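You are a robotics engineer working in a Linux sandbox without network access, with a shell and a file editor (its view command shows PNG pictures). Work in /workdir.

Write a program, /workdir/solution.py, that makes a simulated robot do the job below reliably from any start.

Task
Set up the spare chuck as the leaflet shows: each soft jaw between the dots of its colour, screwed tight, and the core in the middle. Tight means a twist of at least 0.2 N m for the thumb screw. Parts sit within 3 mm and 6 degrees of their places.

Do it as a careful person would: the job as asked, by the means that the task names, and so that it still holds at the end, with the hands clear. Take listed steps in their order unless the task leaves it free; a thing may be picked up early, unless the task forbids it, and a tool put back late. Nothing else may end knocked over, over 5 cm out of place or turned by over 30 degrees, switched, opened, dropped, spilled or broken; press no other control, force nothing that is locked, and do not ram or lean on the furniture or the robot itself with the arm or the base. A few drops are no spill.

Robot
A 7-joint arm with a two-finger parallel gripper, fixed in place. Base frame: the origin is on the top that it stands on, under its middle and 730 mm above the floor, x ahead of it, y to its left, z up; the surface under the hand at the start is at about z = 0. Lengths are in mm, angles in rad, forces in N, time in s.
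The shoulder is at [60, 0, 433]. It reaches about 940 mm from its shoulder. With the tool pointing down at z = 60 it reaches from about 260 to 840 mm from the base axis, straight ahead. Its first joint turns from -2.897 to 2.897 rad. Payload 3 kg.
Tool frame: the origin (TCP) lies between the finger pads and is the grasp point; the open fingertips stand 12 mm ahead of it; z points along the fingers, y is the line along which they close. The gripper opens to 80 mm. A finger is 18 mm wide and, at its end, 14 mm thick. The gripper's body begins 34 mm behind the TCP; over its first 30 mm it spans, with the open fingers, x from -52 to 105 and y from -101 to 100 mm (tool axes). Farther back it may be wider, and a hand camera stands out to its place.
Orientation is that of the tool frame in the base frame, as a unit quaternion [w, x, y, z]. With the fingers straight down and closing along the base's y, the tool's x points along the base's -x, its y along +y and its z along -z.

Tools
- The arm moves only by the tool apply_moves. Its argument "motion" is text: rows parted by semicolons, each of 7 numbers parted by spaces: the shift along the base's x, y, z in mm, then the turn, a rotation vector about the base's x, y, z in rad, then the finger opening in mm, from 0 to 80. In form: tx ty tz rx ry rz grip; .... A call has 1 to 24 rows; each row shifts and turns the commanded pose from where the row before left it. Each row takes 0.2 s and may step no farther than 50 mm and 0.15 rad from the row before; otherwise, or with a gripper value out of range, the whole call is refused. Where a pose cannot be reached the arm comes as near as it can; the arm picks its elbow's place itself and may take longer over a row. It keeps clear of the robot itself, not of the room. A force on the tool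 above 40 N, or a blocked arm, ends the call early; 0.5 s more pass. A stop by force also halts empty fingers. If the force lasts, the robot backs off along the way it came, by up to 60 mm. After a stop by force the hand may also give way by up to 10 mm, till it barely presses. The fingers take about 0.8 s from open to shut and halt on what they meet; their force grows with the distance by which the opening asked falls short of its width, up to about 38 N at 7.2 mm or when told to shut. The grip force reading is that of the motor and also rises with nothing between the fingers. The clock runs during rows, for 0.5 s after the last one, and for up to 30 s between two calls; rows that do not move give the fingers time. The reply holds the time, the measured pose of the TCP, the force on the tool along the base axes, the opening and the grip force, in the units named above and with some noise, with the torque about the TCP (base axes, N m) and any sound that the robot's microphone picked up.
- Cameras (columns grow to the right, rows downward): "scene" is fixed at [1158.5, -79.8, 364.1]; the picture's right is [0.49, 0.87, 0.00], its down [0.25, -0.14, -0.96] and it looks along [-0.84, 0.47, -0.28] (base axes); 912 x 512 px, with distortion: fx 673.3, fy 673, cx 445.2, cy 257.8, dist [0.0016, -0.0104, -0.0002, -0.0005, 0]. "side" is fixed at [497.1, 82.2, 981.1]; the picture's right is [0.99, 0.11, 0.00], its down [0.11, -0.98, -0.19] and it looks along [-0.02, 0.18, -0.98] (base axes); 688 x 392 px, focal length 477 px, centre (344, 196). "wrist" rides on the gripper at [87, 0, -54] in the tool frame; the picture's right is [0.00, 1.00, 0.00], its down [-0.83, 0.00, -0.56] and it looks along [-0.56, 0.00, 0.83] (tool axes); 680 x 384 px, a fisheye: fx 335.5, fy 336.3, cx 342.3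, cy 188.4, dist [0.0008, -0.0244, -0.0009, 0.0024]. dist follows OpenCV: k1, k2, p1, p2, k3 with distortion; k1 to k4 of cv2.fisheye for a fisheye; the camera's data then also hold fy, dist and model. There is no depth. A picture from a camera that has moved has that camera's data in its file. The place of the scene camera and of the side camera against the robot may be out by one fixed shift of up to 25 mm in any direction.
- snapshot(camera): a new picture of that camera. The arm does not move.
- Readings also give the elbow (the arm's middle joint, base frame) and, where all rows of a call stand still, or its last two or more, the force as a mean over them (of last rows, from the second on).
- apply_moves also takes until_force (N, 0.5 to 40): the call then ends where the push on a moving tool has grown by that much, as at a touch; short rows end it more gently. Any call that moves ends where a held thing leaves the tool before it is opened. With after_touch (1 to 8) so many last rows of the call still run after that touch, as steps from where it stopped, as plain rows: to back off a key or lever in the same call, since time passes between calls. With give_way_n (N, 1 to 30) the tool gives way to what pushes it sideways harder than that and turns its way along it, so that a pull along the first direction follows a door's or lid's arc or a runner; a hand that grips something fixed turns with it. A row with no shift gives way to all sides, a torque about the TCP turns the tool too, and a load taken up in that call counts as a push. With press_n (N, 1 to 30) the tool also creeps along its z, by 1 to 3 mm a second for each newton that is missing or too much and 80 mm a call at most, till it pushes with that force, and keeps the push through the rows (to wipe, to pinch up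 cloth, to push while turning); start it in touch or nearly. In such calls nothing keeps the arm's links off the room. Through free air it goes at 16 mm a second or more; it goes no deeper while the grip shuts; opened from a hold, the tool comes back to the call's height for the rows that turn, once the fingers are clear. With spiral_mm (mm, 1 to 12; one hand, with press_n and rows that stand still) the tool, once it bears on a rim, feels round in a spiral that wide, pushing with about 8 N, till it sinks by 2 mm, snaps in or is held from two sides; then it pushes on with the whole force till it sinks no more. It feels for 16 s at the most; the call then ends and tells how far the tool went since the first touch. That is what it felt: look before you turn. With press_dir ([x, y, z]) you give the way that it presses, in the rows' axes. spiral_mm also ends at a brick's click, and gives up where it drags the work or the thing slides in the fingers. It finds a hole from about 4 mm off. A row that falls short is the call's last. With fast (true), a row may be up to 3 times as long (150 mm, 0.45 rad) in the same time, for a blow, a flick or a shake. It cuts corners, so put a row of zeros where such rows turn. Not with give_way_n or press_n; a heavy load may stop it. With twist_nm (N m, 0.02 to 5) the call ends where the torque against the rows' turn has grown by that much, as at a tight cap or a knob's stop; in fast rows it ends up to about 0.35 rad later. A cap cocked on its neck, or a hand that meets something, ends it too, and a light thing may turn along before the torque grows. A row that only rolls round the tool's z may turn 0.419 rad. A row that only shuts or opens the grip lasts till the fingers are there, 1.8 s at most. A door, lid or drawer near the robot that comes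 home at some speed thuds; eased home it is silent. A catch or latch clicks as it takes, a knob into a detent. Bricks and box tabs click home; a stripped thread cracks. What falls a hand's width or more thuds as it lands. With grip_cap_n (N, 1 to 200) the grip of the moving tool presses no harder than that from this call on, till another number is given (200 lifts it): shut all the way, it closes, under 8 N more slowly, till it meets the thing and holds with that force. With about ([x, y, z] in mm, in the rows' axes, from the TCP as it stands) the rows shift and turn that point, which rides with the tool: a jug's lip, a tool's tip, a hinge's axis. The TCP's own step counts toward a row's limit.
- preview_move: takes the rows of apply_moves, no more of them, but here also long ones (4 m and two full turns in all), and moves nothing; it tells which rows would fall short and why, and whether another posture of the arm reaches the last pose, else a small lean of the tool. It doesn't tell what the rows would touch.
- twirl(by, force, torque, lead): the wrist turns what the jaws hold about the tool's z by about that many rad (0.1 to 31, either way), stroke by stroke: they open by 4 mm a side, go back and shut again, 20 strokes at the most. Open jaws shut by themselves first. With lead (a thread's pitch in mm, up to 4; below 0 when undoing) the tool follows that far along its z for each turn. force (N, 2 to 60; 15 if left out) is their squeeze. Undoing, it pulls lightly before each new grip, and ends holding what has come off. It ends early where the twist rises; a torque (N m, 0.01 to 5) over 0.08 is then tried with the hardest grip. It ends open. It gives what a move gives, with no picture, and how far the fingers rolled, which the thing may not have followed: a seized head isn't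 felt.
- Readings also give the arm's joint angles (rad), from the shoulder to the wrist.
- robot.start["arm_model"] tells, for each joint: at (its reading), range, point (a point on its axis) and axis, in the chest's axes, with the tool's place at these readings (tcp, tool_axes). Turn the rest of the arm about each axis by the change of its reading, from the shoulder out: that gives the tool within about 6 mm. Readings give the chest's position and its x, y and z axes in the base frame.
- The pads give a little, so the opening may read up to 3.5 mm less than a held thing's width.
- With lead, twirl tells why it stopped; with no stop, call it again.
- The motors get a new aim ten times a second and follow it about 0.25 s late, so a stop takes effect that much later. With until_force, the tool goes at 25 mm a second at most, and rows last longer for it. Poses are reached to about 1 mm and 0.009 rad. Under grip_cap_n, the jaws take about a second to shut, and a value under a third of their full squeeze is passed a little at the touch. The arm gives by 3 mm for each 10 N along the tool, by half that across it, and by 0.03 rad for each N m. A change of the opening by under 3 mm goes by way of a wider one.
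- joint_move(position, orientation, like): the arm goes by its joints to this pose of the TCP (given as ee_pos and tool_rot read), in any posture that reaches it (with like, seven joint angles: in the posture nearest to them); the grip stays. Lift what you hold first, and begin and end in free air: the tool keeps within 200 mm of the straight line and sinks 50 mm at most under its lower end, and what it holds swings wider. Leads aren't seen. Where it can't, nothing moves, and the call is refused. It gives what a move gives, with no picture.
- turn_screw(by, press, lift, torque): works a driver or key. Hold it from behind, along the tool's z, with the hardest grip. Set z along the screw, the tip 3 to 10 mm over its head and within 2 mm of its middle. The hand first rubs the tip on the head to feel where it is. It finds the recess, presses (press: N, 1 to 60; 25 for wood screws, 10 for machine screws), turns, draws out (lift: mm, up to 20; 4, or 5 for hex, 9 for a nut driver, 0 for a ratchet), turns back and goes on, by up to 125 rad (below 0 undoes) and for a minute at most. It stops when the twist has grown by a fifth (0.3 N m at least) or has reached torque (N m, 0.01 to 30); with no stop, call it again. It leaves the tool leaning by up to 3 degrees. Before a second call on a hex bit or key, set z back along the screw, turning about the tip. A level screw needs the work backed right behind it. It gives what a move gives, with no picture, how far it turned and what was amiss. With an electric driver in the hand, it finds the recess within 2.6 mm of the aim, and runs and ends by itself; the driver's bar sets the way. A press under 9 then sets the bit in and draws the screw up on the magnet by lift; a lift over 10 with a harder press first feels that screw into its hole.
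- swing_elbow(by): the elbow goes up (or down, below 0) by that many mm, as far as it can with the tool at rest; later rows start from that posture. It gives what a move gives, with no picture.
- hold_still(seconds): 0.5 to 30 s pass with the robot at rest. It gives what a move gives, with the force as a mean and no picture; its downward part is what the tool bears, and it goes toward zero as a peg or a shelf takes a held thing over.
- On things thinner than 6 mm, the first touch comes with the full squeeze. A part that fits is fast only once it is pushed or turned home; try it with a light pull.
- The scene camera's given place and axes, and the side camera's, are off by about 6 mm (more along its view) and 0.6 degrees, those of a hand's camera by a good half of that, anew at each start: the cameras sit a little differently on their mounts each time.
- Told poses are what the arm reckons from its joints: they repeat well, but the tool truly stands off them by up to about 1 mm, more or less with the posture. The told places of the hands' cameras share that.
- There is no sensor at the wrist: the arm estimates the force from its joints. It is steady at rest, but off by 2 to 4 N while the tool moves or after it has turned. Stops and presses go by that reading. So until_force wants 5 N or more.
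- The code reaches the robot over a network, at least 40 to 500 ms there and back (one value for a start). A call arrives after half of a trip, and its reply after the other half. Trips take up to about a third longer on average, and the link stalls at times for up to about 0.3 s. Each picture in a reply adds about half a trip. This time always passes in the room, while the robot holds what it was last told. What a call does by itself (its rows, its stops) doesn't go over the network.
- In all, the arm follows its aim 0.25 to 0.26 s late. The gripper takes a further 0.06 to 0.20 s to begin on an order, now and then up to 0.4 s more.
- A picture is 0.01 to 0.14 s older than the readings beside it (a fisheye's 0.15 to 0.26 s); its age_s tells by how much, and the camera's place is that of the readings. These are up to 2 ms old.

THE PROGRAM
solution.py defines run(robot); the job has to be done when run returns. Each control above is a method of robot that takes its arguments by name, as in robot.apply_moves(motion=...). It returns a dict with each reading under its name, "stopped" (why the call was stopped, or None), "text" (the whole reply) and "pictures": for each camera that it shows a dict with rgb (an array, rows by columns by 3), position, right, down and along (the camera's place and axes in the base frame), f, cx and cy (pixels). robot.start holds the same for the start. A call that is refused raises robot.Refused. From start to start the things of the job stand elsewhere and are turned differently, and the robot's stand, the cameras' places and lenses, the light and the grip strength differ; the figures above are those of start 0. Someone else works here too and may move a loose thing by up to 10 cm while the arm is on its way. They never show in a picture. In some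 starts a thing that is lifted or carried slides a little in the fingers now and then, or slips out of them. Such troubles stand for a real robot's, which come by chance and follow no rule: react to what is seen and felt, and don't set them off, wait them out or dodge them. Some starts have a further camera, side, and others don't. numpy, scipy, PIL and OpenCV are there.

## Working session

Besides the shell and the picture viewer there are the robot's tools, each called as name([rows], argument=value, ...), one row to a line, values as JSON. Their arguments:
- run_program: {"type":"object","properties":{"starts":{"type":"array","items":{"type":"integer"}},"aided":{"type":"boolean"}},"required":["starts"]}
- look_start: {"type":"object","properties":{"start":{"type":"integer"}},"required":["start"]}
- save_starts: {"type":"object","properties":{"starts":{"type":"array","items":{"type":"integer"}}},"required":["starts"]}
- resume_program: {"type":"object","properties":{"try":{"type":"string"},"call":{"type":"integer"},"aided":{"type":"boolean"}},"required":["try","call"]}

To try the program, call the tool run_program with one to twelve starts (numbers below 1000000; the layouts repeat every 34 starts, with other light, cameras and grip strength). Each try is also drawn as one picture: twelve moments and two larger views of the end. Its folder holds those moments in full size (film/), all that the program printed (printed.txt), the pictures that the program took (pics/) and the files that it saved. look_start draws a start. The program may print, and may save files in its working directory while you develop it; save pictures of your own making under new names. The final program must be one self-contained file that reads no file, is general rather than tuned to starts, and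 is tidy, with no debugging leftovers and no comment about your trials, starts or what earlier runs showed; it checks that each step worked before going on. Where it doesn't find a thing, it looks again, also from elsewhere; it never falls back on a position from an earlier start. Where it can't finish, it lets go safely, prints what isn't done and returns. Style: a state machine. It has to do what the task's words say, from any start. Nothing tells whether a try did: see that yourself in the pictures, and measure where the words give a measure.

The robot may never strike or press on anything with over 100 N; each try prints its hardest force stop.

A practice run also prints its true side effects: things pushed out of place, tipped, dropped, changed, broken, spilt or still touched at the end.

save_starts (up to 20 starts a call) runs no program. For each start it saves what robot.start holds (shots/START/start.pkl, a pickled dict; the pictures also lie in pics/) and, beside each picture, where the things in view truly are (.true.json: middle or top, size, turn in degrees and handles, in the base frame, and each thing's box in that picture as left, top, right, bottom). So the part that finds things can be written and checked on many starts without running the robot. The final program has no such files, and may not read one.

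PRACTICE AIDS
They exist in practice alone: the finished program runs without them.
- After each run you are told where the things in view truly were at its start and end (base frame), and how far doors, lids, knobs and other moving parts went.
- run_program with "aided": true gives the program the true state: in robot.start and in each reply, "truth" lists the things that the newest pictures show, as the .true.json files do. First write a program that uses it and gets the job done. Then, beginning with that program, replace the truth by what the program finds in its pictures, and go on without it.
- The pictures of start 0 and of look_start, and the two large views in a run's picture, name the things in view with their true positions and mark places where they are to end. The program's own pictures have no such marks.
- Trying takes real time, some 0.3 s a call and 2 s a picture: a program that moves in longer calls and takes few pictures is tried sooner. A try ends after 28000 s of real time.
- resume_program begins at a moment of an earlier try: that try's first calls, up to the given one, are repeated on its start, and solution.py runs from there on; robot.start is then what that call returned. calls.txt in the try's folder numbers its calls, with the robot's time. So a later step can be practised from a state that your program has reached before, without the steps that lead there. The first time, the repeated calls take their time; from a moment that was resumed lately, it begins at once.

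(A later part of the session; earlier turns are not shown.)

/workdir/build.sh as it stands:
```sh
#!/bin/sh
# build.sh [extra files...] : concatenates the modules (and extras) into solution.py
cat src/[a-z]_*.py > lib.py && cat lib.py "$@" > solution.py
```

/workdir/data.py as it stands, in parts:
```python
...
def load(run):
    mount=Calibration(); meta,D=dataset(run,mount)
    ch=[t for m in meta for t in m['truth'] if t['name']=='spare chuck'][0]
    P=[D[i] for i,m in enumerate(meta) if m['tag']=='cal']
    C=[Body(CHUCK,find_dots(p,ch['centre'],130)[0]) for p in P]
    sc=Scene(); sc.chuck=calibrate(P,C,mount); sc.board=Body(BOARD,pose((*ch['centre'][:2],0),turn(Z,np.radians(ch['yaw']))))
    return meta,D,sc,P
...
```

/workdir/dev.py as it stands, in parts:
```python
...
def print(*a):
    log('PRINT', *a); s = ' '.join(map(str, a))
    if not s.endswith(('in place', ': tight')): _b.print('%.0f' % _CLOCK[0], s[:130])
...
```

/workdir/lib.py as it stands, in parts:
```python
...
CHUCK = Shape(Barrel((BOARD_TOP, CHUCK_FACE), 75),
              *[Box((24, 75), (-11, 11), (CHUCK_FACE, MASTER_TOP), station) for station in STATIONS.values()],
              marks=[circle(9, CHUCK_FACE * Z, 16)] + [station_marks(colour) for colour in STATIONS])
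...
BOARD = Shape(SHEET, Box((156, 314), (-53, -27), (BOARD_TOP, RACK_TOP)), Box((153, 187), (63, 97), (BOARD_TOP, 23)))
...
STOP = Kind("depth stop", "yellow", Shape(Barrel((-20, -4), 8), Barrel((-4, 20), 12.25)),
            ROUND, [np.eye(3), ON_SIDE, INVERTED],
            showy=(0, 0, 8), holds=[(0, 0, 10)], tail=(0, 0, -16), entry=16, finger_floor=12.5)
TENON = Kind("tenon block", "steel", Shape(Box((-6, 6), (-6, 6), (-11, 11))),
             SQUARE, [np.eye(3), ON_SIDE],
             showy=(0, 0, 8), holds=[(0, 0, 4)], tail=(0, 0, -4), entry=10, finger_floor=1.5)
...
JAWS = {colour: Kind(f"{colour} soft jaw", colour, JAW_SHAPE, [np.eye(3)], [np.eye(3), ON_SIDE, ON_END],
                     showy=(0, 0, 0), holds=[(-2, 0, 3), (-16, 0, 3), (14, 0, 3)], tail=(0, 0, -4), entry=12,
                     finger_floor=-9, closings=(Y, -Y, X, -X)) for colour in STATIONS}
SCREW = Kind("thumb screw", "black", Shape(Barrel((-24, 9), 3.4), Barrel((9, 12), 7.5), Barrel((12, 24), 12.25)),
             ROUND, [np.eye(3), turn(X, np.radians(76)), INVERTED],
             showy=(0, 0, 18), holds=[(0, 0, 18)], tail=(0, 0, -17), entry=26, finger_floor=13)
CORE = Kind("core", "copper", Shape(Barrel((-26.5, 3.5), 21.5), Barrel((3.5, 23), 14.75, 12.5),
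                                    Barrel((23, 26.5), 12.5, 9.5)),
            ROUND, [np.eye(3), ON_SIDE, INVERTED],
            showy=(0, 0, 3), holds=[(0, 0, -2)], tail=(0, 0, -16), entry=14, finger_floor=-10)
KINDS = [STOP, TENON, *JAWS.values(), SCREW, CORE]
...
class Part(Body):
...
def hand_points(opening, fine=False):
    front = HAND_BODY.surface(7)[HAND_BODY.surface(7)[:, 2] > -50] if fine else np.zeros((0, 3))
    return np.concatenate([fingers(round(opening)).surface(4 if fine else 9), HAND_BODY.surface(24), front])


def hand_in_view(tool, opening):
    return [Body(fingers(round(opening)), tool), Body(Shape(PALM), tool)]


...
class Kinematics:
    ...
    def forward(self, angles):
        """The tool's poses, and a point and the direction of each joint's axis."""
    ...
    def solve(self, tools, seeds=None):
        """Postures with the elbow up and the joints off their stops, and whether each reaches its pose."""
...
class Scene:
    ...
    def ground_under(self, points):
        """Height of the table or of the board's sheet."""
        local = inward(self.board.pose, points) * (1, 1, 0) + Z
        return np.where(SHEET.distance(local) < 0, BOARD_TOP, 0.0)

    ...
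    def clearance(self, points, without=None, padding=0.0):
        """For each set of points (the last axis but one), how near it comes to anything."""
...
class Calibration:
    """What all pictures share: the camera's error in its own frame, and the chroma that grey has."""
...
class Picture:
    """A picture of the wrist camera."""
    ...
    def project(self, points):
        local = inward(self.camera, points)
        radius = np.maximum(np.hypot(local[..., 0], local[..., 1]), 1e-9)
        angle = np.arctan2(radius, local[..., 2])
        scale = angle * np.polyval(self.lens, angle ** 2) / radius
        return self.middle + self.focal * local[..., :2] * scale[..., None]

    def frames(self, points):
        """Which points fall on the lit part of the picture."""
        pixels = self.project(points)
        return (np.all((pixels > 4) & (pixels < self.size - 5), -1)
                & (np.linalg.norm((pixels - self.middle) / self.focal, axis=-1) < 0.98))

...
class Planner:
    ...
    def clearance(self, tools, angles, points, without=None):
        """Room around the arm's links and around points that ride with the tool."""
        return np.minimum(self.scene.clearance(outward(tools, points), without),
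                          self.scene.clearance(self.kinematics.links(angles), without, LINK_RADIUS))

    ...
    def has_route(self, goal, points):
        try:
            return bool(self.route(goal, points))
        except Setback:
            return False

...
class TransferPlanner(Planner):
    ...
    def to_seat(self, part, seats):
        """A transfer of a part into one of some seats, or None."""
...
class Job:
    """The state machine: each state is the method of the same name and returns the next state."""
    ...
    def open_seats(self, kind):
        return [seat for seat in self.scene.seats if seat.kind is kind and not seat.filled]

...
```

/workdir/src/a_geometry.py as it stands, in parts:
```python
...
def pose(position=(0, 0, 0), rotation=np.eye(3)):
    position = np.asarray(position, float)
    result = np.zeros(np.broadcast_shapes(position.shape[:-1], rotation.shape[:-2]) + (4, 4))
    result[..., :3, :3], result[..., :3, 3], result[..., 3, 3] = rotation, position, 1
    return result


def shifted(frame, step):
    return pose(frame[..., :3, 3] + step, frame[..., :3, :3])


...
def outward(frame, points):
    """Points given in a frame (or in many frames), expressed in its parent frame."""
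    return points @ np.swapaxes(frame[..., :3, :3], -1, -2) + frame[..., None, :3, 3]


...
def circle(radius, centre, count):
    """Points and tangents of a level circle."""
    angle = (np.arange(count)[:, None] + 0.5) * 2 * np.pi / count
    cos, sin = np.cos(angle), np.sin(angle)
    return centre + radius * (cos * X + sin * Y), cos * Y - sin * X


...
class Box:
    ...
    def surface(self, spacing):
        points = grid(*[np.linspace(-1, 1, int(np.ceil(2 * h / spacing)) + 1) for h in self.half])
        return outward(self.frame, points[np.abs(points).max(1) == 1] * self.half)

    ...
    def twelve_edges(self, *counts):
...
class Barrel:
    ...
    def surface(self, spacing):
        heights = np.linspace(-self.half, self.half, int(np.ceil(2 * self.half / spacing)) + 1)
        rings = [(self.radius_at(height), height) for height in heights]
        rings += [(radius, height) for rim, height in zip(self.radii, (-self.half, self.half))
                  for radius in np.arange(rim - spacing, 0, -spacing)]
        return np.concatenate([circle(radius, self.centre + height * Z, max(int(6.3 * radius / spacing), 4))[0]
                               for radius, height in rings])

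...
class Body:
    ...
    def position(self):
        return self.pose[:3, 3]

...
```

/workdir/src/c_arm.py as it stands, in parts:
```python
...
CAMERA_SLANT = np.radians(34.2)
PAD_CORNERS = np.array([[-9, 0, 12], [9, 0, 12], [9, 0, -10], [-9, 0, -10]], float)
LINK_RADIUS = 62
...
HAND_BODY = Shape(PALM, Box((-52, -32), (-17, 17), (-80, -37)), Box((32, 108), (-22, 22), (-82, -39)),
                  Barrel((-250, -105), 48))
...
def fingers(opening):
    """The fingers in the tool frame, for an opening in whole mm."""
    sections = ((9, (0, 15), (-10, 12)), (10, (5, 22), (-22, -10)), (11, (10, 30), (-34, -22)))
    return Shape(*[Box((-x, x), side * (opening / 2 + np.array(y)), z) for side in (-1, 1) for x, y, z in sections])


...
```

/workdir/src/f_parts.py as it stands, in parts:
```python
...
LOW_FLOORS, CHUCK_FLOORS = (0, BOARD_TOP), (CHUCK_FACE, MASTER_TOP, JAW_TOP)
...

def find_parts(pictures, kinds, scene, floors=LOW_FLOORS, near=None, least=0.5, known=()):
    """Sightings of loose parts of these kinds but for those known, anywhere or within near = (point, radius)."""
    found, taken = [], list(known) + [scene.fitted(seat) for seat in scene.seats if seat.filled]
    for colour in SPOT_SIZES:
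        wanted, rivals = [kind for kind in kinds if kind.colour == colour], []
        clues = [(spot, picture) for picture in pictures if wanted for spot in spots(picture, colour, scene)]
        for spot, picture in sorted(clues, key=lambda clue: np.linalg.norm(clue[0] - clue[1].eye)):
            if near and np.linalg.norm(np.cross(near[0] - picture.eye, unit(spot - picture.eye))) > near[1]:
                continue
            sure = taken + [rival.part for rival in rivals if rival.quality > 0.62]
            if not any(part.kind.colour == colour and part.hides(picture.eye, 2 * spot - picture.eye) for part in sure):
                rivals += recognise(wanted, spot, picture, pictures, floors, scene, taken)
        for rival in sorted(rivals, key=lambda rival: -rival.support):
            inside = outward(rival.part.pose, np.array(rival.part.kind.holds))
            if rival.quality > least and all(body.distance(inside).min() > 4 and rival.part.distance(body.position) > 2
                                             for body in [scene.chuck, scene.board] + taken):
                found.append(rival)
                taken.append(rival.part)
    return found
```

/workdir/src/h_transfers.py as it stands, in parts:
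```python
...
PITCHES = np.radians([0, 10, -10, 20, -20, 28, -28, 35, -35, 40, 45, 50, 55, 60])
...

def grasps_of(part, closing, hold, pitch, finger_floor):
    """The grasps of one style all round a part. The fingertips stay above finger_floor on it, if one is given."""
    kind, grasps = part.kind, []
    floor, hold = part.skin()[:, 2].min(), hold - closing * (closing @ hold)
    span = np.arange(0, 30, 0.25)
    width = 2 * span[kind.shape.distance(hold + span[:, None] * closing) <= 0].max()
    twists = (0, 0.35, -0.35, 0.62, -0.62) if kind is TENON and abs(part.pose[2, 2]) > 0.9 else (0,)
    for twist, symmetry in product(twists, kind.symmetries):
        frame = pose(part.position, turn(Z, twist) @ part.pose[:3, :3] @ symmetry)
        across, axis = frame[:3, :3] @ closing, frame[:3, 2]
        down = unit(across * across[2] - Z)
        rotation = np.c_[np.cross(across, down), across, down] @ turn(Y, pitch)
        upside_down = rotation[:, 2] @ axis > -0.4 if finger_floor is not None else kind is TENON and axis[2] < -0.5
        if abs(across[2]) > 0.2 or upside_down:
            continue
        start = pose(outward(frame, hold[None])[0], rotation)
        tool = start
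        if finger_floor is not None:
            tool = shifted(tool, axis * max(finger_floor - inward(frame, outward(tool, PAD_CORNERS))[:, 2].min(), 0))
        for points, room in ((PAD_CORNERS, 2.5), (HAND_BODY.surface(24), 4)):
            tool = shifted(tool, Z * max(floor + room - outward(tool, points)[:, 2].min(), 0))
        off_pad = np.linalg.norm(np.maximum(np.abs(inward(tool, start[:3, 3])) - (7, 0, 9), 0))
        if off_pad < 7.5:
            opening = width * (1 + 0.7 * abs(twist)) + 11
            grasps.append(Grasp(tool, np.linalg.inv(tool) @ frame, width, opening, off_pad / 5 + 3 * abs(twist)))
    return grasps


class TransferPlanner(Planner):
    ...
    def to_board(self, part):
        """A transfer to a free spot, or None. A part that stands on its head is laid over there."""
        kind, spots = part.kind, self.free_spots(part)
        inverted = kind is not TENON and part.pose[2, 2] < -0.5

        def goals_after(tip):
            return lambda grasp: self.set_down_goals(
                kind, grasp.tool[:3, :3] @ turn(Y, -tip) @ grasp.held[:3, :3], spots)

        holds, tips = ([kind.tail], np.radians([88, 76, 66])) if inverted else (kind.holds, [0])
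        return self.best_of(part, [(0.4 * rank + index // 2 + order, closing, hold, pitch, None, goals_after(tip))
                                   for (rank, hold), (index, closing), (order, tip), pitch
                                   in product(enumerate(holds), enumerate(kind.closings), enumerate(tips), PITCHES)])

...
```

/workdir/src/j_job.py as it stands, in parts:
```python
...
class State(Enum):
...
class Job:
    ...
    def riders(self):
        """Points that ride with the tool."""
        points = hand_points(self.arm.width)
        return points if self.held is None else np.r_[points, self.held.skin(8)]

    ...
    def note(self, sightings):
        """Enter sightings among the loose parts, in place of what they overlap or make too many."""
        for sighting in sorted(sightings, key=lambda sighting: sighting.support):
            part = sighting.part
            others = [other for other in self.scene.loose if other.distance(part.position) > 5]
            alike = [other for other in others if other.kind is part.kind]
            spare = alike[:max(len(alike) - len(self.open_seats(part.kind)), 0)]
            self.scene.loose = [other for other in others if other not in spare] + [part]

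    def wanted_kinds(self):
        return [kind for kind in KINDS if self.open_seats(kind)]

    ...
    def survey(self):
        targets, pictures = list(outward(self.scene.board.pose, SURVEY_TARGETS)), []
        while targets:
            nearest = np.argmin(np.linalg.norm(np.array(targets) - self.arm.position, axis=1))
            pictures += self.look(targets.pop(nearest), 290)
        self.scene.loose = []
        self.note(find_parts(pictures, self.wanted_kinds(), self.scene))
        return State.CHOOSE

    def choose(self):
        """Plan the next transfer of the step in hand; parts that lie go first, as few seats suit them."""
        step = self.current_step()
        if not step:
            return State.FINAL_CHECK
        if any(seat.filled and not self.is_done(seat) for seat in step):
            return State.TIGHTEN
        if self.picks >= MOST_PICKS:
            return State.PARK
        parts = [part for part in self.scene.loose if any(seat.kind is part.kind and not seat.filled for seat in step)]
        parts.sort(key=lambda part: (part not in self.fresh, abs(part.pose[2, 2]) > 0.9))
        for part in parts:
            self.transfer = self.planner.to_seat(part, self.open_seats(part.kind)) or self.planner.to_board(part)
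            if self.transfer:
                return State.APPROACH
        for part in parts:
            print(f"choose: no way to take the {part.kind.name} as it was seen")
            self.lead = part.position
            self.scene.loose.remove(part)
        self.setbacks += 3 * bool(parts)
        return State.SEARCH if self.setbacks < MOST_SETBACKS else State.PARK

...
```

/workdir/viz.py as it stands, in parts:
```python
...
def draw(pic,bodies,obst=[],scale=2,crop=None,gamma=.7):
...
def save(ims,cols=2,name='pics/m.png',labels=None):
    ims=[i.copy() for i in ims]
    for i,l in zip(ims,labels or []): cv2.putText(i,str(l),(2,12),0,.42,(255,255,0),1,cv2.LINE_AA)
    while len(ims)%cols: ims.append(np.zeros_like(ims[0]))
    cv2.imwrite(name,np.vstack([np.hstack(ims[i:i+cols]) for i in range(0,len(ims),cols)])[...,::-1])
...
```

```bash
cd /workdir && sed -n '/STATE choose/,$p' runs/012_start10/log.txt | head -52 | cut -c1-200
```

```text
48 STATE choose
48   plan depth stop [608.17 185.96  28.  ] up 1.00 pitch 0 place 0 depth stop rise 4.0 open 36 $1.3 cpu 0.6
48 STATE approach
58     apply_moves  [759.4 399.2 217.4] F [ 4.6 -1.8 -0.4] Tz 0.33 w 35.3  
60     joint_move  [608.2 185.7 118.4] F [ 2.7 -1.9 -2.7] Tz 0.11 w 35.3  
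61     snap 14
61 STATE pick
63     apply_moves  [608.5 185.8  81.1] F [ 3.4  0.4 -1.7] Tz 0.09 w 35.3  
64     apply_moves  [608.3 185.3  80.1] F [ 2.6 -1.2 -1.7] Tz 0.01 w 35.3  
66     apply_moves {'until_force': 8} [607.6 185.2  48.4] F [ 1.2 -0.7  2. ] Tz 0.08 w 35.3  
67     apply_moves  [607.5 185.2  48.6] F [ 1.5 -0.3  2.8] Tz 0.12 w 24.3  
67     apply_moves  [608.3 185.7  60.1] F [ 2.5 -0.3 -0.9] Tz 0.01 w 24.3  
69     apply_moves  [608.4 185.5 111.5] F [ 0.3  0.6 -0.6] Tz -0.07 w 24.3  
69 STATE insert
70     joint_move  [608.7 185.8 124.7] F [ 1.6 -0.5 -0.1] Tz 0.11 w 24.3  
72     joint_move  [470.3 290.4 126. ] F [ 2.8 -0.2 -2. ] Tz 0.12 w 24.3  
73     snap 15
73     TRUE in hand depth stop [-0.24 -1.04 20.8 ] tilt 1
73   in hand [-0.17  0.   20.4 ] -> [-0.65 -0.33 21.36] turn [ 0.   -1.89 -0.  ]
73   chuck [470.59 289.84   0.  ] moved [ 0.12 -0.18  0.  ] -0.07 met 0.79
75     apply_moves {'until_force': 10} [470.4 289.3  98.4] F [-0.9 -0.1  0.1] Tz -0.05 w 24.3  
76     apply_moves  [470.5 289.5  93.5] F [-2.3  0.6 -1.5] Tz -0.03 w 24.3  
77     apply_moves {'until_force': 6} [470.  289.4  76.8] F [ 0.3 -3.2 -0.9] Tz 0.0 w 24.3  
78     apply_moves  [470.9 289.4  77.3] F [0.5 0.3 0.7] Tz 0.02 w 33.3  
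80     apply_moves  [469.4 289.3  97.3] F [-0.5  0.2  0.6] Tz -0.16 w 33.3  
80     apply_moves  [468.7 288.6 141.9] F [ 0.4  0.1 -0.9] Tz -0.05 w 33.3  
80 STATE check_seat
81     joint_move  [468.1 288.7 150.8] F [ 0.4 -0.9 -1.8] Tz -0.07 w 33.3  
82     snap 16
82   chuck [470.64 289.61   0.  ] moved [ 0.05 -0.23  0.  ] -0.0 met 0.86
82   seated depth stop () ('q0.77 s63', array([ 0.3 ,  0.31, -0.08]))
82 PRINT depth stop: in place
82 STATE choose
82   plan tenon block [-93.75 517.97   6.  ] up 0.00 pitch 40 place 50 tenon block at blue rise 2.5 open 23 $5.4 cpu 0.7
82 STATE approach
84     apply_moves  [468.2 288.7 150.6] F [ 0.3 -0.6 -1.4] Tz -0.06 w 23.2  
84 PRINT approach: no clear route
84 STATE recover
86     apply_moves  [468.1 288.7 150.6] F [ 0.9 -0.9 -1. ] Tz -0.05 w 32.2  
86 STATE take_stock
88     joint_move  [434.4 269.  268.1] F [ 1.5 -0.2  0.4] Tz 0.11 w 32.2  
89     snap 17
90     joint_move  [457.3 281.9 179.4] F [ 1.3 -0.6  0.6] Tz 0.03 w 32.2  
91     snap 18
95     joint_move  [471.6 291.6 180.6] F [ 0.7  0.  -0.3] Tz 0.05 w 32.2  
96     snap 19
96   chuck [470.48 289.89   0.  ] moved [-0.1  0.4  0. ] -0.17 met 0.89
96   seated tenon block at red () None
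96   seated tenon block at yellow () None
96   seated tenon block at blue () None
96 STATE choose
96   plan tenon block [-93.75 517.97   6.  ] up 0.00 pitch 40 place 50 tenon block at blue rise 2.5 open 23 $5.5 cpu 0.8
```

```bash
cd /workdir && export OMP_NUM_THREADS=1 OPENBLAS_NUM_THREADS=1 && grep -a "note" runs/012_start10/log.txt | head -3 | cut -c1-900; cat > rp.py <<'E'
"""replay helpers for dev runs"""
from viz import *
import os,json
NAMES={k.name:k for k in KINDS}
TRUTH={'depth stop':STOP,'tenon block':TENON,'thumb screw':SCREW,'round mould core':CORE,**{k.name:k for k in JAWS.values()}}
class Run:
    def __init__(s,run):
        s.run=run if '/' in run else sorted(glob.glob(f'runs/{run}'))[-1]
        s.meta=pickle.load(open(f'{s.run}/meta.pkl','rb'))
        f=sorted(glob.glob(f'{s.run}/pics/*_wrist.png'),key=lambda f:int(f.split('/')[-1].split('_')[0])); s.files=f[len(f)-len(s.meta):]
    def pic(s,i):
        m=s.meta[i]; c=Calibration(s.meta[-1]['mount'],s.meta[-1]['grey'])
        return Picture(dict(m['cam'],rgb=np.array(Image.open(s.files[i]).convert('RGB'))),c,hand_in_view(m['tool'],m['width']))
    def scene(s,i):
        m=s.meta[i]; sc=Scene(); sc.chuck=Body(CHUCK,m['chuck']); sc.board=Body(BOARD,m['board'])
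        for q,f in zip(sc.seats,m['filled']): q.filled=f
        sc.loose=[Part(NAMES[n].shape,p,NAMES[n]) for n,p in m['loose']]; return sc
    def job(s,i):
        st=pickle.load(open('shots/0/start.pkl','rb')); st['stopped']=None
        class R: start=st
        j=Job(R()); m=s.meta[i]; j.scene=s.scene(i); j.planner=TransferPlanner(j.arm,j.scene); j.arm.tool=m['tool']; j.arm.width=m['width']
        j.arm.angles=j.arm.kinematics.solve(m['tool'][None])[0][0]
        if m['held']: k=NAMES[m['held'][0]]; j.held=Part(k.shape,m['held'][1],k)
        return j
E
timeout 100 python3 - <<'E'
from rp import *
r=Run('012_start10'); j=r.job(16); sc=j.scene
p=[p for p in sc.loose if p.position[0]<0][0]; t=j.planner.to_seat(p,j.open_seats(TENON)); print(t.approach,j.arm.angles)
k=j.arm.kinematics; ends=np.array([j.arm.angles,t.approach]); tools=k.forward(ends)[0]; print(tools[:,:3,3])
for h in (125,160,210,280,380):
    rise=np.maximum(h-tools[:,2,3],0); raised,ok=k.solve(shifted(tools,np.outer(rise,Z)),ends)
    P=[ends[0]]+list(raised[rise>0])+[ends[1]]
    a=np.concatenate([np.linspace(s,e,8) for s,e in zip(P,P[1:])]); T=k.forward(a)[0]; print(h,ok,j.planner.clearance(T,a,hand_points(23)).round(), (outward(T,hand_points(23))[...,2].min(1)-62).round())
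save([draw(r.pic(i),[p],scale=1) for i in range(6,14) if r.pic(i).frames(p.position)])
E
```

```text
48   note core [740. 370.  34.] up1.0 q0.82; red s [251. 343.  20.] up1.0 q0.93; blue  [308. 362.  20.] up1.0 q0.95; yello [135. 357.  20.] up1.0 q0.97; depth [608. 186.  28.] up1.0 q0.85; thumb [770. 250.  32.] up1.0 q0.84; thumb [705. 250.  32.] up1.0 q0.86; thumb [638. 267.  32.] up1.0 q0.69; tenon [401. 443.  19.] up1.0 q0.78; tenon [603. 324.  19.] up1.0 q0.78; tenon [141. 434.  19.] up1.0 q0.78; tenon [-94. 518.   6.] up0.0 q0.51
[ 2.07  1.01 -0.02  1.46 -0.38  1.28 -0.4 ] [ 0.62  0.41 -0.    2.38 -0.    0.34 -2.79]
[[ 468.1   288.7   150.7 ]
 [-146.27  543.96   71.1 ]]
125 [ True  True] [ 45.  45.  11. -45.   8. -11. -10.  15.  15.  15.  15.  15.  15.  15.  15.  15.] [77. 65. 54. 45. 39. 36. 39. 48. 48. 40. 33. 25. 17. 10.  2. -6.]
160 [ True  True] [ 45.  45.  45.  45.  45.  45.  45.  45.  45.  45.  19. -35.  12. -11. -10.  15.  15.  15.  14.  14.  14.  14.  15.  15.] [77. 78. 79. 81. 82. 83. 85. 86. 86. 77. 69. 64. 62. 63. 70. 83. 83. 70. 58. 45. 32. 20.  7. -6.]
210 [ True  True] [ 45.  45.  45.  45.  45.  45.  45.  45.  45.  45.  44. -10.  13. -10. -10.  15.  15.  13.  12.  12.  12.  12.  13.  15.] [ 77.  85.  94. 102. 111. 119. 128. 136. 136. 129. 122. 118. 115. 116. 122. 133. 133. 114.  94.  74.  54.  34.  14.  -6.]
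280 [ True  True] [ 45.  45.  45.  45.  45.  45.  45.  45.  45.  45.  45.  26.  13. -10. -10.  15.  15.  11.   9.   7.   7.   9.  11.  15.] [ 77.  95. 114. 132. 151. 169. 188. 206. 206. 201. 196. 192. 189. 190. 194. 203. 203. 174. 144. 114.  84.  54.  24.  -6.]
380 [ True  True] [ 45.  45.  45.  45.  45.  45.  45.  45.  45.  45.  45.  45.  14. -10. -10.  15.  15.   7.   1.  -2.  -2.   1.   7.  15.] [ 77. 108. 141. 173. 207. 240. 273. 306. 306. 303. 300. 296. 294. 294. 297. 303. 303. 260. 216. 171. 127.  82.  38.  -6.]
```

View /workdir/pics/m.png

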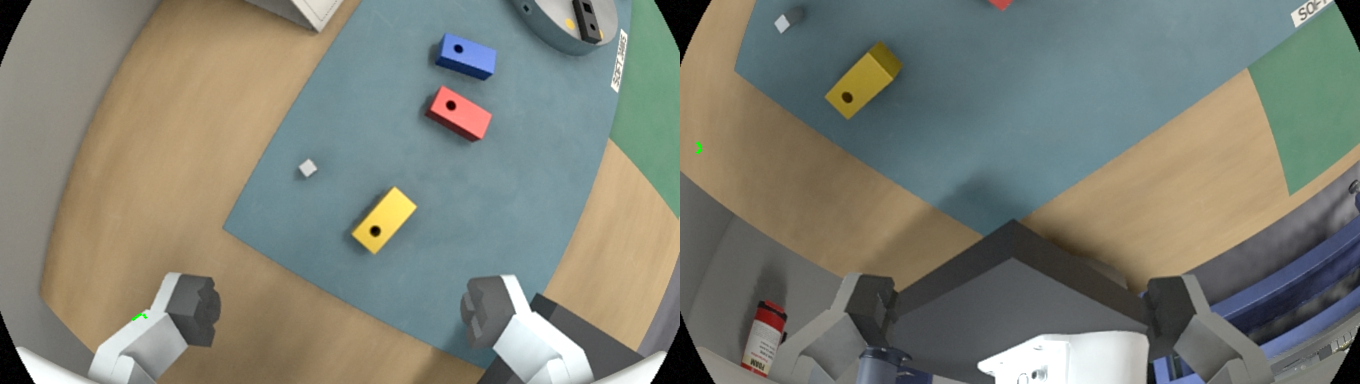

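```bash
cd /workdir && export OMP_NUM_THREADS=1 OPENBLAS_NUM_THREADS=1 && cat > t10.py <<'E'
from rp import *
r=Run('012_start10'); ims=[]
for i in (8,15,18):
    p=r.pic(i); im=draw(p,[],scale=2)
    for b in p.hand:
        for so in b.shape.solids:
            pts=outward(b.pose,so.twelve_edges(20,20,20)[0]); 
            for q in p.project(pts): cv2.circle(im,tuple(int(v) for v in q*2+.5),1,(0,255,0),-1)
    ims.append(im[400:])
save(ims,cols=1)
E
timeout 60 python3 t10.py
```

```text
(no output)
```

View /workdir/pics/m.png

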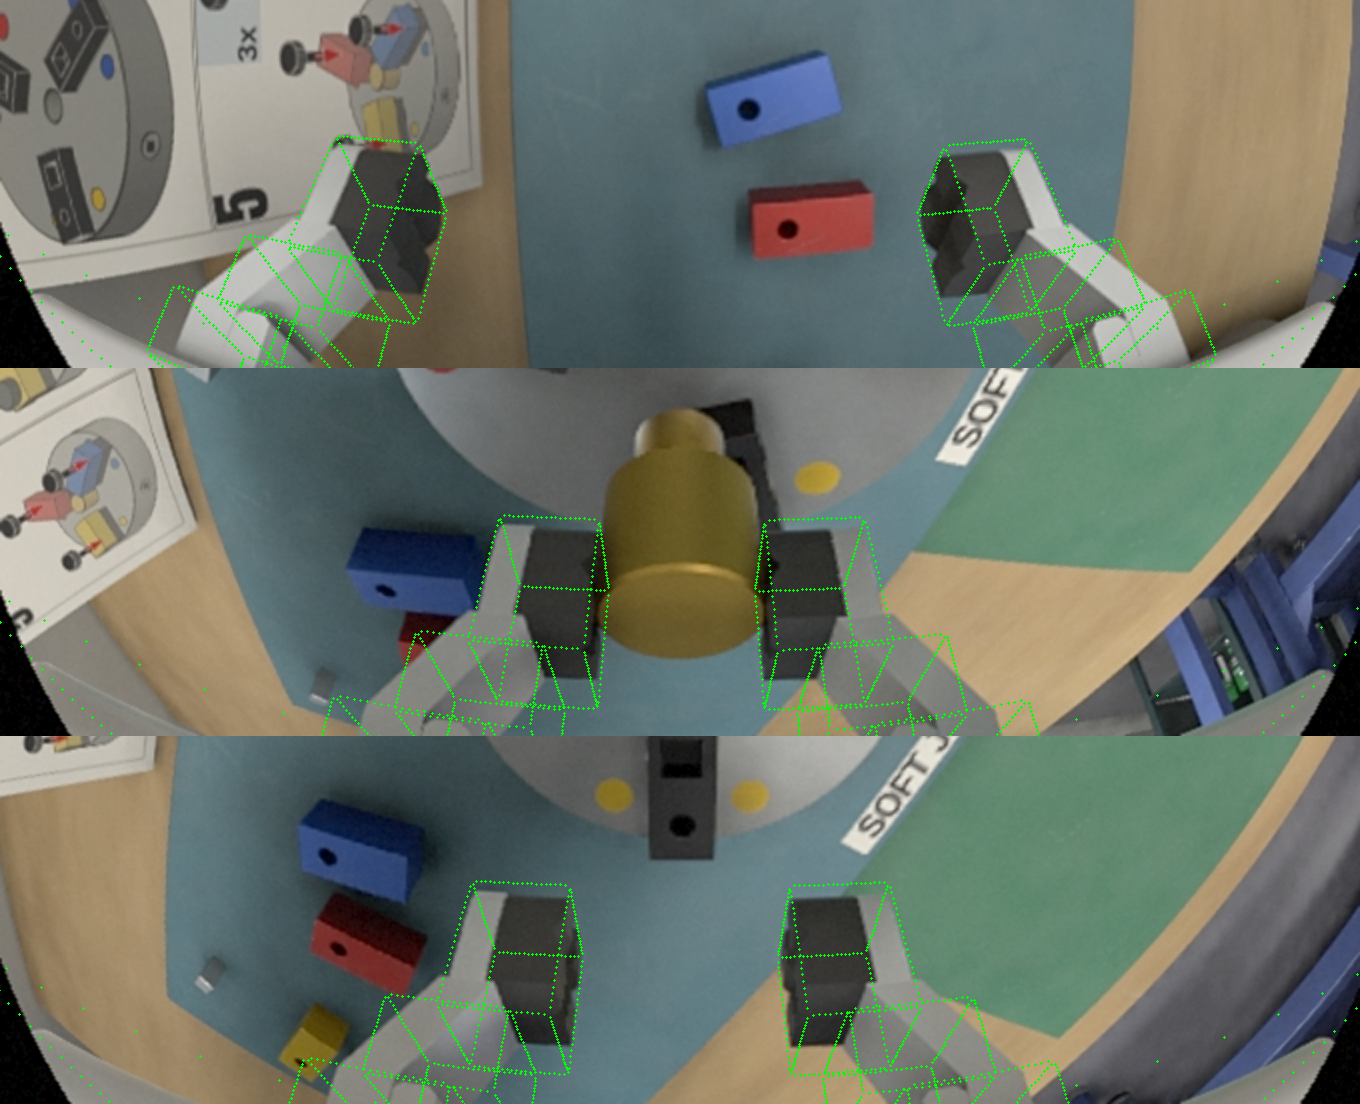

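```bash
cd /workdir && export OMP_NUM_THREADS=1 OPENBLAS_NUM_THREADS=1 && python3 - <<'E'
def sub(f,*pairs):
    s=open(f).read()
    for a,b in pairs:
        assert a in s,(f,a); s=s.replace(a,b)
    open(f,'w').write(s)
sub('src/c_arm.py',("sections = ((9, (0, 15), (-10, 12)), (10, (5, 22), (-22, -10)), (11, (10, 30), (-34, -22)))","sections = ((9, (0, 14.5), (-8, 12)), (10, (5, 23), (-18, -6)), (11, (10, 32), (-34, -16)))"),
 ("[9, 0, -10], [-9, 0, -10]","[9, 0, -8], [-9, 0, -8]"))
sub('src/h_transfers.py',
 ("def grasps_of(part, closing, hold, pitch, finger_floor):","def grasps_of(part, closing, hold, pitch, finger_floor, ground_under):"),
 ("if kind is TENON and abs(part.pose[2, 2]) > 0.9 else (0,)","if kind is TENON else (0,)"),
 ('''        for points, room in ((PAD_CORNERS, 2.5), (HAND_BODY.surface(24), 4)):
            tool = shifted(tool, Z * max(floor + room - outward(tool, points)[:, 2].min(), 0))
''','''        opening = width * (1 + 0.7 * abs(twist)) + 11
        for points, room in ((fingers(round(opening)).surface(9), 2.5), (HAND_BODY.surface(24), 4)):
            points = outward(tool, points)
            tool = shifted(tool, Z * max((np.maximum(ground_under(points), floor) + room - points[:, 2]).max(), 0))
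'''),
 ("            opening = width * (1 + 0.7 * abs(twist)) + 11\n            grasps","            grasps"),
 ("pitch, finger_floor)\n            for alike","pitch, finger_floor, self.scene.ground_under)\n            for alike"),
 ('''        holds, tips = ([kind.tail]''','''        closings = kind.closings + (Z,) * (kind is TENON)
        holds, tips = ([kind.tail]'''),
 ("in product(enumerate(holds), enumerate(kind.closings), enumerate(tips), PITCHES)","in product(enumerate(holds), enumerate(closings), enumerate(tips), PITCHES)"),
 ("rotation[:, 2] @ axis > -0.4 if finger_floor is not None else kind is TENON and axis[2] < -0.5","rotation[:, 2] @ axis > -0.4 if finger_floor is not None else kind is TENON and axis[2] < -0.5"),
)
sub('src/f_parts.py',
 ("def find_parts(pictures, kinds, scene, floors=LOW_FLOORS, near=None, least=0.5, known=()):","def find_parts(pictures, kinds, scene, floors=LOW_FLOORS, near=None, least=0.5, known=()):"))
sub('src/j_job.py',
 ("spare = alike[:max(len(alike) - len(self.open_seats(part.kind)), 0)]","spare = alike[:max(len(alike) + 1 - len(self.open_seats(part.kind)), 0)]"),
 ("key=lambda sighting: sighting.support):\n            part = sighting.part","key=lambda sighting: sighting.quality):\n            part = sighting.part"),
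 ("self.note(find_parts(pictures, self.wanted_kinds(), self.scene))","self.note(find_parts(pictures, self.wanted_kinds(), self.scene, least=0.55))"),
 ("            if self.transfer:\n                return State.APPROACH","            if self.transfer and self.planner.has_route(self.transfer.approach, self.riders()):\n                return State.APPROACH"),
)
E
./build.sh dev.py; timeout 300 python3 t9.py 0 9 15 13 5 11
```

```text
0 4s ten p40>50 r2 $6.1
9 5s STAGE ten p45>45 r0 $5.0; ten p40>50 r5 $5.5
15 5s ten p40>50 r2 $7.5; ten p60>60 r5 $9.3
13 12s ten p-10>10 r0 $2.1; ten p35>35 r0 $3.3; ten p35>35 r0 $2.7; STAGE thu p40>26 r0 $4.6; thu p-10>66 r0 $4.2
5 14s ten p28>28 r2 $2.6; red p55>55 r3 $6.2
11 13s ten p28>28 r0 $2.2; red p60>60 r0 $7.2
```

run_program(starts=[10], aided=true)

```text
start 10: the program ran to its end; ended at 200 s after 140 calls; force stops 0; side effects: none; picture: runs/013_start10/film.png
truly, at the start (base frame, mm): depth stop middle [608.0, 186.0, 28.0], turned -113.0 degrees; tenon block middle [603.0, 324.0, 19.0], turned 125.0 degrees; red soft jaw middle [251.0, 343.0, 20.0], turned 93.0 degrees; tenon block middle [401.0, 444.0, 19.0], turned -17.0 degrees; yellow soft jaw middle [135.0, 357.0, 20.0], turned 168.0 degrees; tenon block middle [140.0, 434.0, 19.0], turned -21.0 degrees; blue soft jaw middle [307.0, 362.0, 20.0], turned 106.0 degrees; round mould core middle [740.0, 370.0, 35.0], turned 0.0 degrees; thumb screw middle [638.0, 266.0, 33.0], turned 118.0 degrees; thumb screw middle [705.0, 250.0, 33.0], turned 0.0 degrees; thumb screw middle [770.0, 250.0, 33.0], turned 0.0 degrees; spare chuck middle [470.0, 290.0, 35.0], turned 0.0 degrees; chuck kit board middle [470.0, 320.0, 21.0], turned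 0.0 degrees
truly, at the end (base frame, mm): depth stop middle [642.0, 188.0, 21.0], turned -119.0 degrees; tenon block middle [603.0, 324.0, 19.0], turned 125.0 degrees; red soft jaw middle [251.0, 343.0, 20.0], turned 93.0 degrees; tenon block middle [401.0, 444.0, 19.0], turned -17.0 degrees; yellow soft jaw middle [135.0, 357.0, 20.0], turned 168.0 degrees; tenon block middle [140.0, 434.0, 19.0], turned -21.0 degrees; blue soft jaw middle [307.0, 362.0, 20.0], turned 106.0 degrees; round mould core middle [740.0, 370.0, 35.0], turned 0.0 degrees; thumb screw middle [638.0, 266.0, 33.0], turned 118.0 degrees; thumb screw middle [705.0, 250.0, 33.0], turned 0.0 degrees; thumb screw middle [770.0, 250.0, 33.0], turned 0.0 degrees; spare chuck middle [470.0, 290.0, 35.0], turned 0.0 degrees; chuck kit board middle [470.0, 320.0, 21.0], turned 0.0 degrees
76 insert: a move was stopped: the held thing left the tool; the commanded pose is now the measured one
112 choose: no way to take the depth stop as it was seen
121 choose: no way to take the depth stop as it was seen
130 choose: no way to take the depth stop as it was seen
140 choose: no way to take the depth stop as it was seen
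148 choose: no way to take the depth stop as it was seen
158 choose: no way to take the depth stop as it was seen
166 choose: no way to take the depth stop as it was seen
176 choose: no way to take the depth stop as it was seen
185 choose: no way to take the depth stop as it was seen
195 choose: no way to take the depth stop as it was seen
200 Not done: depth stop, tenon block at red, tenon block at yellow, tenon block at blue, red soft jaw, yellow soft jaw, blue soft jaw
```

```bash
cd /workdir && export OMP_NUM_THREADS=1 OPENBLAS_NUM_THREADS=1 && sed -n '/STATE choose/,$p' runs/013_start10/log.txt | head -50 | cut -c1-220; timeout 100 python3 - <<'E'
from rp import *
r=Run('013_start10'); sc=r.scene(21)
save([draw(r.pic(i),sc.loose,scale=1) for i in (18,19,20,21)])
E
```

```text
49 STATE choose
49   plan depth stop [608.17 185.85  28.  ] up 1.00 pitch 0 place 0 depth stop rise 4.0 open 36 $1.3 cpu 0.7
49 STATE approach
60     apply_moves  [759.  399.  217.5] F [ 4.4 -3.  -0.3] Tz 0.37 w 35.3  
62     joint_move  [608.1 186.4 118.7] F [ 3.2 -0.8 -2.7] Tz 0.18 w 35.3  
63     snap 14
63 STATE pick
65     apply_moves  [608.7 185.9  80.1] F [ 2.2  0.8 -2.2] Tz 0.01 w 35.3  
66     apply_moves  [607.6 185.1  81. ] F [ 3.1 -0.7 -1.4] Tz 0.07 w 35.3  
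67     apply_moves  [608.8 185.9  80.5] F [ 1.1 -1.5 -2.3] Tz 0.17 w 35.3  
69     apply_moves {'until_force': 8} [607.8 186.   48.1] F [0.4 0.5 0. ] Tz -0.12 w 35.3  
70     apply_moves  [607.9 186.   48.2] F [1.3 0.6 0.1] Tz -0.16 w 24.5  
70     apply_moves  [607.6 185.6  59.7] F [ 2.6  1.6 -0.4] Tz -0.15 w 24.5  
72     apply_moves  [608.5 186.3 111.2] F [ 2.4  0.8 -1.8] Tz -0.11 w 24.5  
72 STATE insert
73     joint_move  [607.9 186.5 125.4] F [ 2.1  0.5 -0.8] Tz 0.01 w 24.5  
76     joint_move  [470.5 290.6 126.6] F [2.7 0.  0.2] Tz -0.06 w 0.0  the held thing left the tool; the commanded pose is now the measured one
76 PRINT insert: a move was stopped: the held thing left the tool; the commanded pose is now the measured one
76 STATE recover
77     apply_moves  [470.5 290.5 126.5] F [1.9 0.3 0.1] Tz -0.06 w 30.1  
77 STATE take_stock
78     joint_move  [434.1 269.4 267.7] F [ 2.5 -0.7  0. ] Tz 0.08 w 30.1  
80     snap 15
81     joint_move  [456.8 282.1 179.2] F [ 2.5  1.4 -0.2] Tz -0.06 w 30.1  
82     snap 16
86     joint_move  [471.2 292.3 181.1] F [1.5 1.4 0.8] Tz -0.15 w 30.1  
87     snap 17
87   chuck [470.48 289.98   0.  ] moved [0.09 0.04 0.  ] -0.2 met 0.91
87   seated depth stop () None
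87 STATE search
89     joint_move  [469.4 406.3 169. ] F [ 3.3 -0.4  0.7] Tz -0.19 w 30.1  
90     snap 18
93     joint_move  [173.1 354.5 133.8] F [2. 0. 2.] Tz -0.08 w 30.1  
94     snap 19
97     joint_move  [163.5 371.3 131.8] F [-3.3  3.4  3.6] Tz 0.05 w 30.1  
98     snap 20
98   note red s [251. 343.  20.] up1.0 q0.92; blue  [308. 361.  20.] up1.0 q0.96; yello [135. 357.  20.] up1.0 q0.96; tenon [141. 434.  19.] up1.0 q0.65
103     joint_move  [479.7 169.4 169.6] F [-3.4  3.2  1.4] Tz -0.33 w 30.1  
104     snap 21
106     joint_move  [641.2 187.6 125.4] F [-4.3  3.4  1.6] Tz -0.13 w 30.1  
108     snap 22
111     joint_move  [622.7 182.3 124.1] F [-1.5  3.   1.9] Tz -0.11 w 30.1  
112     snap 23
112   note core [740. 369.  34.] up1.0 q0.71; depth [642. 188.  20.] up0.0 q0.78; thumb [639. 267.  32.] up1.0 q0.82; thumb [771. 250.  32.] up1.0 q0.80; thumb [706. 250.  32.] up1.0 q0.73; tenon [604. 323.  19.] up1.0 q
112 STATE choose
112 PRINT choose: no way to take the depth stop as it was seen
112 STATE search
115     joint_move  [641.8 188.7 125.5] F [-0.1  2.1  1. ] Tz 0.05 w 30.1  
116     snap 24
120     joint_move  [655.3 174.4 123.8] F [3.2 0.1 0.4] Tz 0.0 w 30.1  
```

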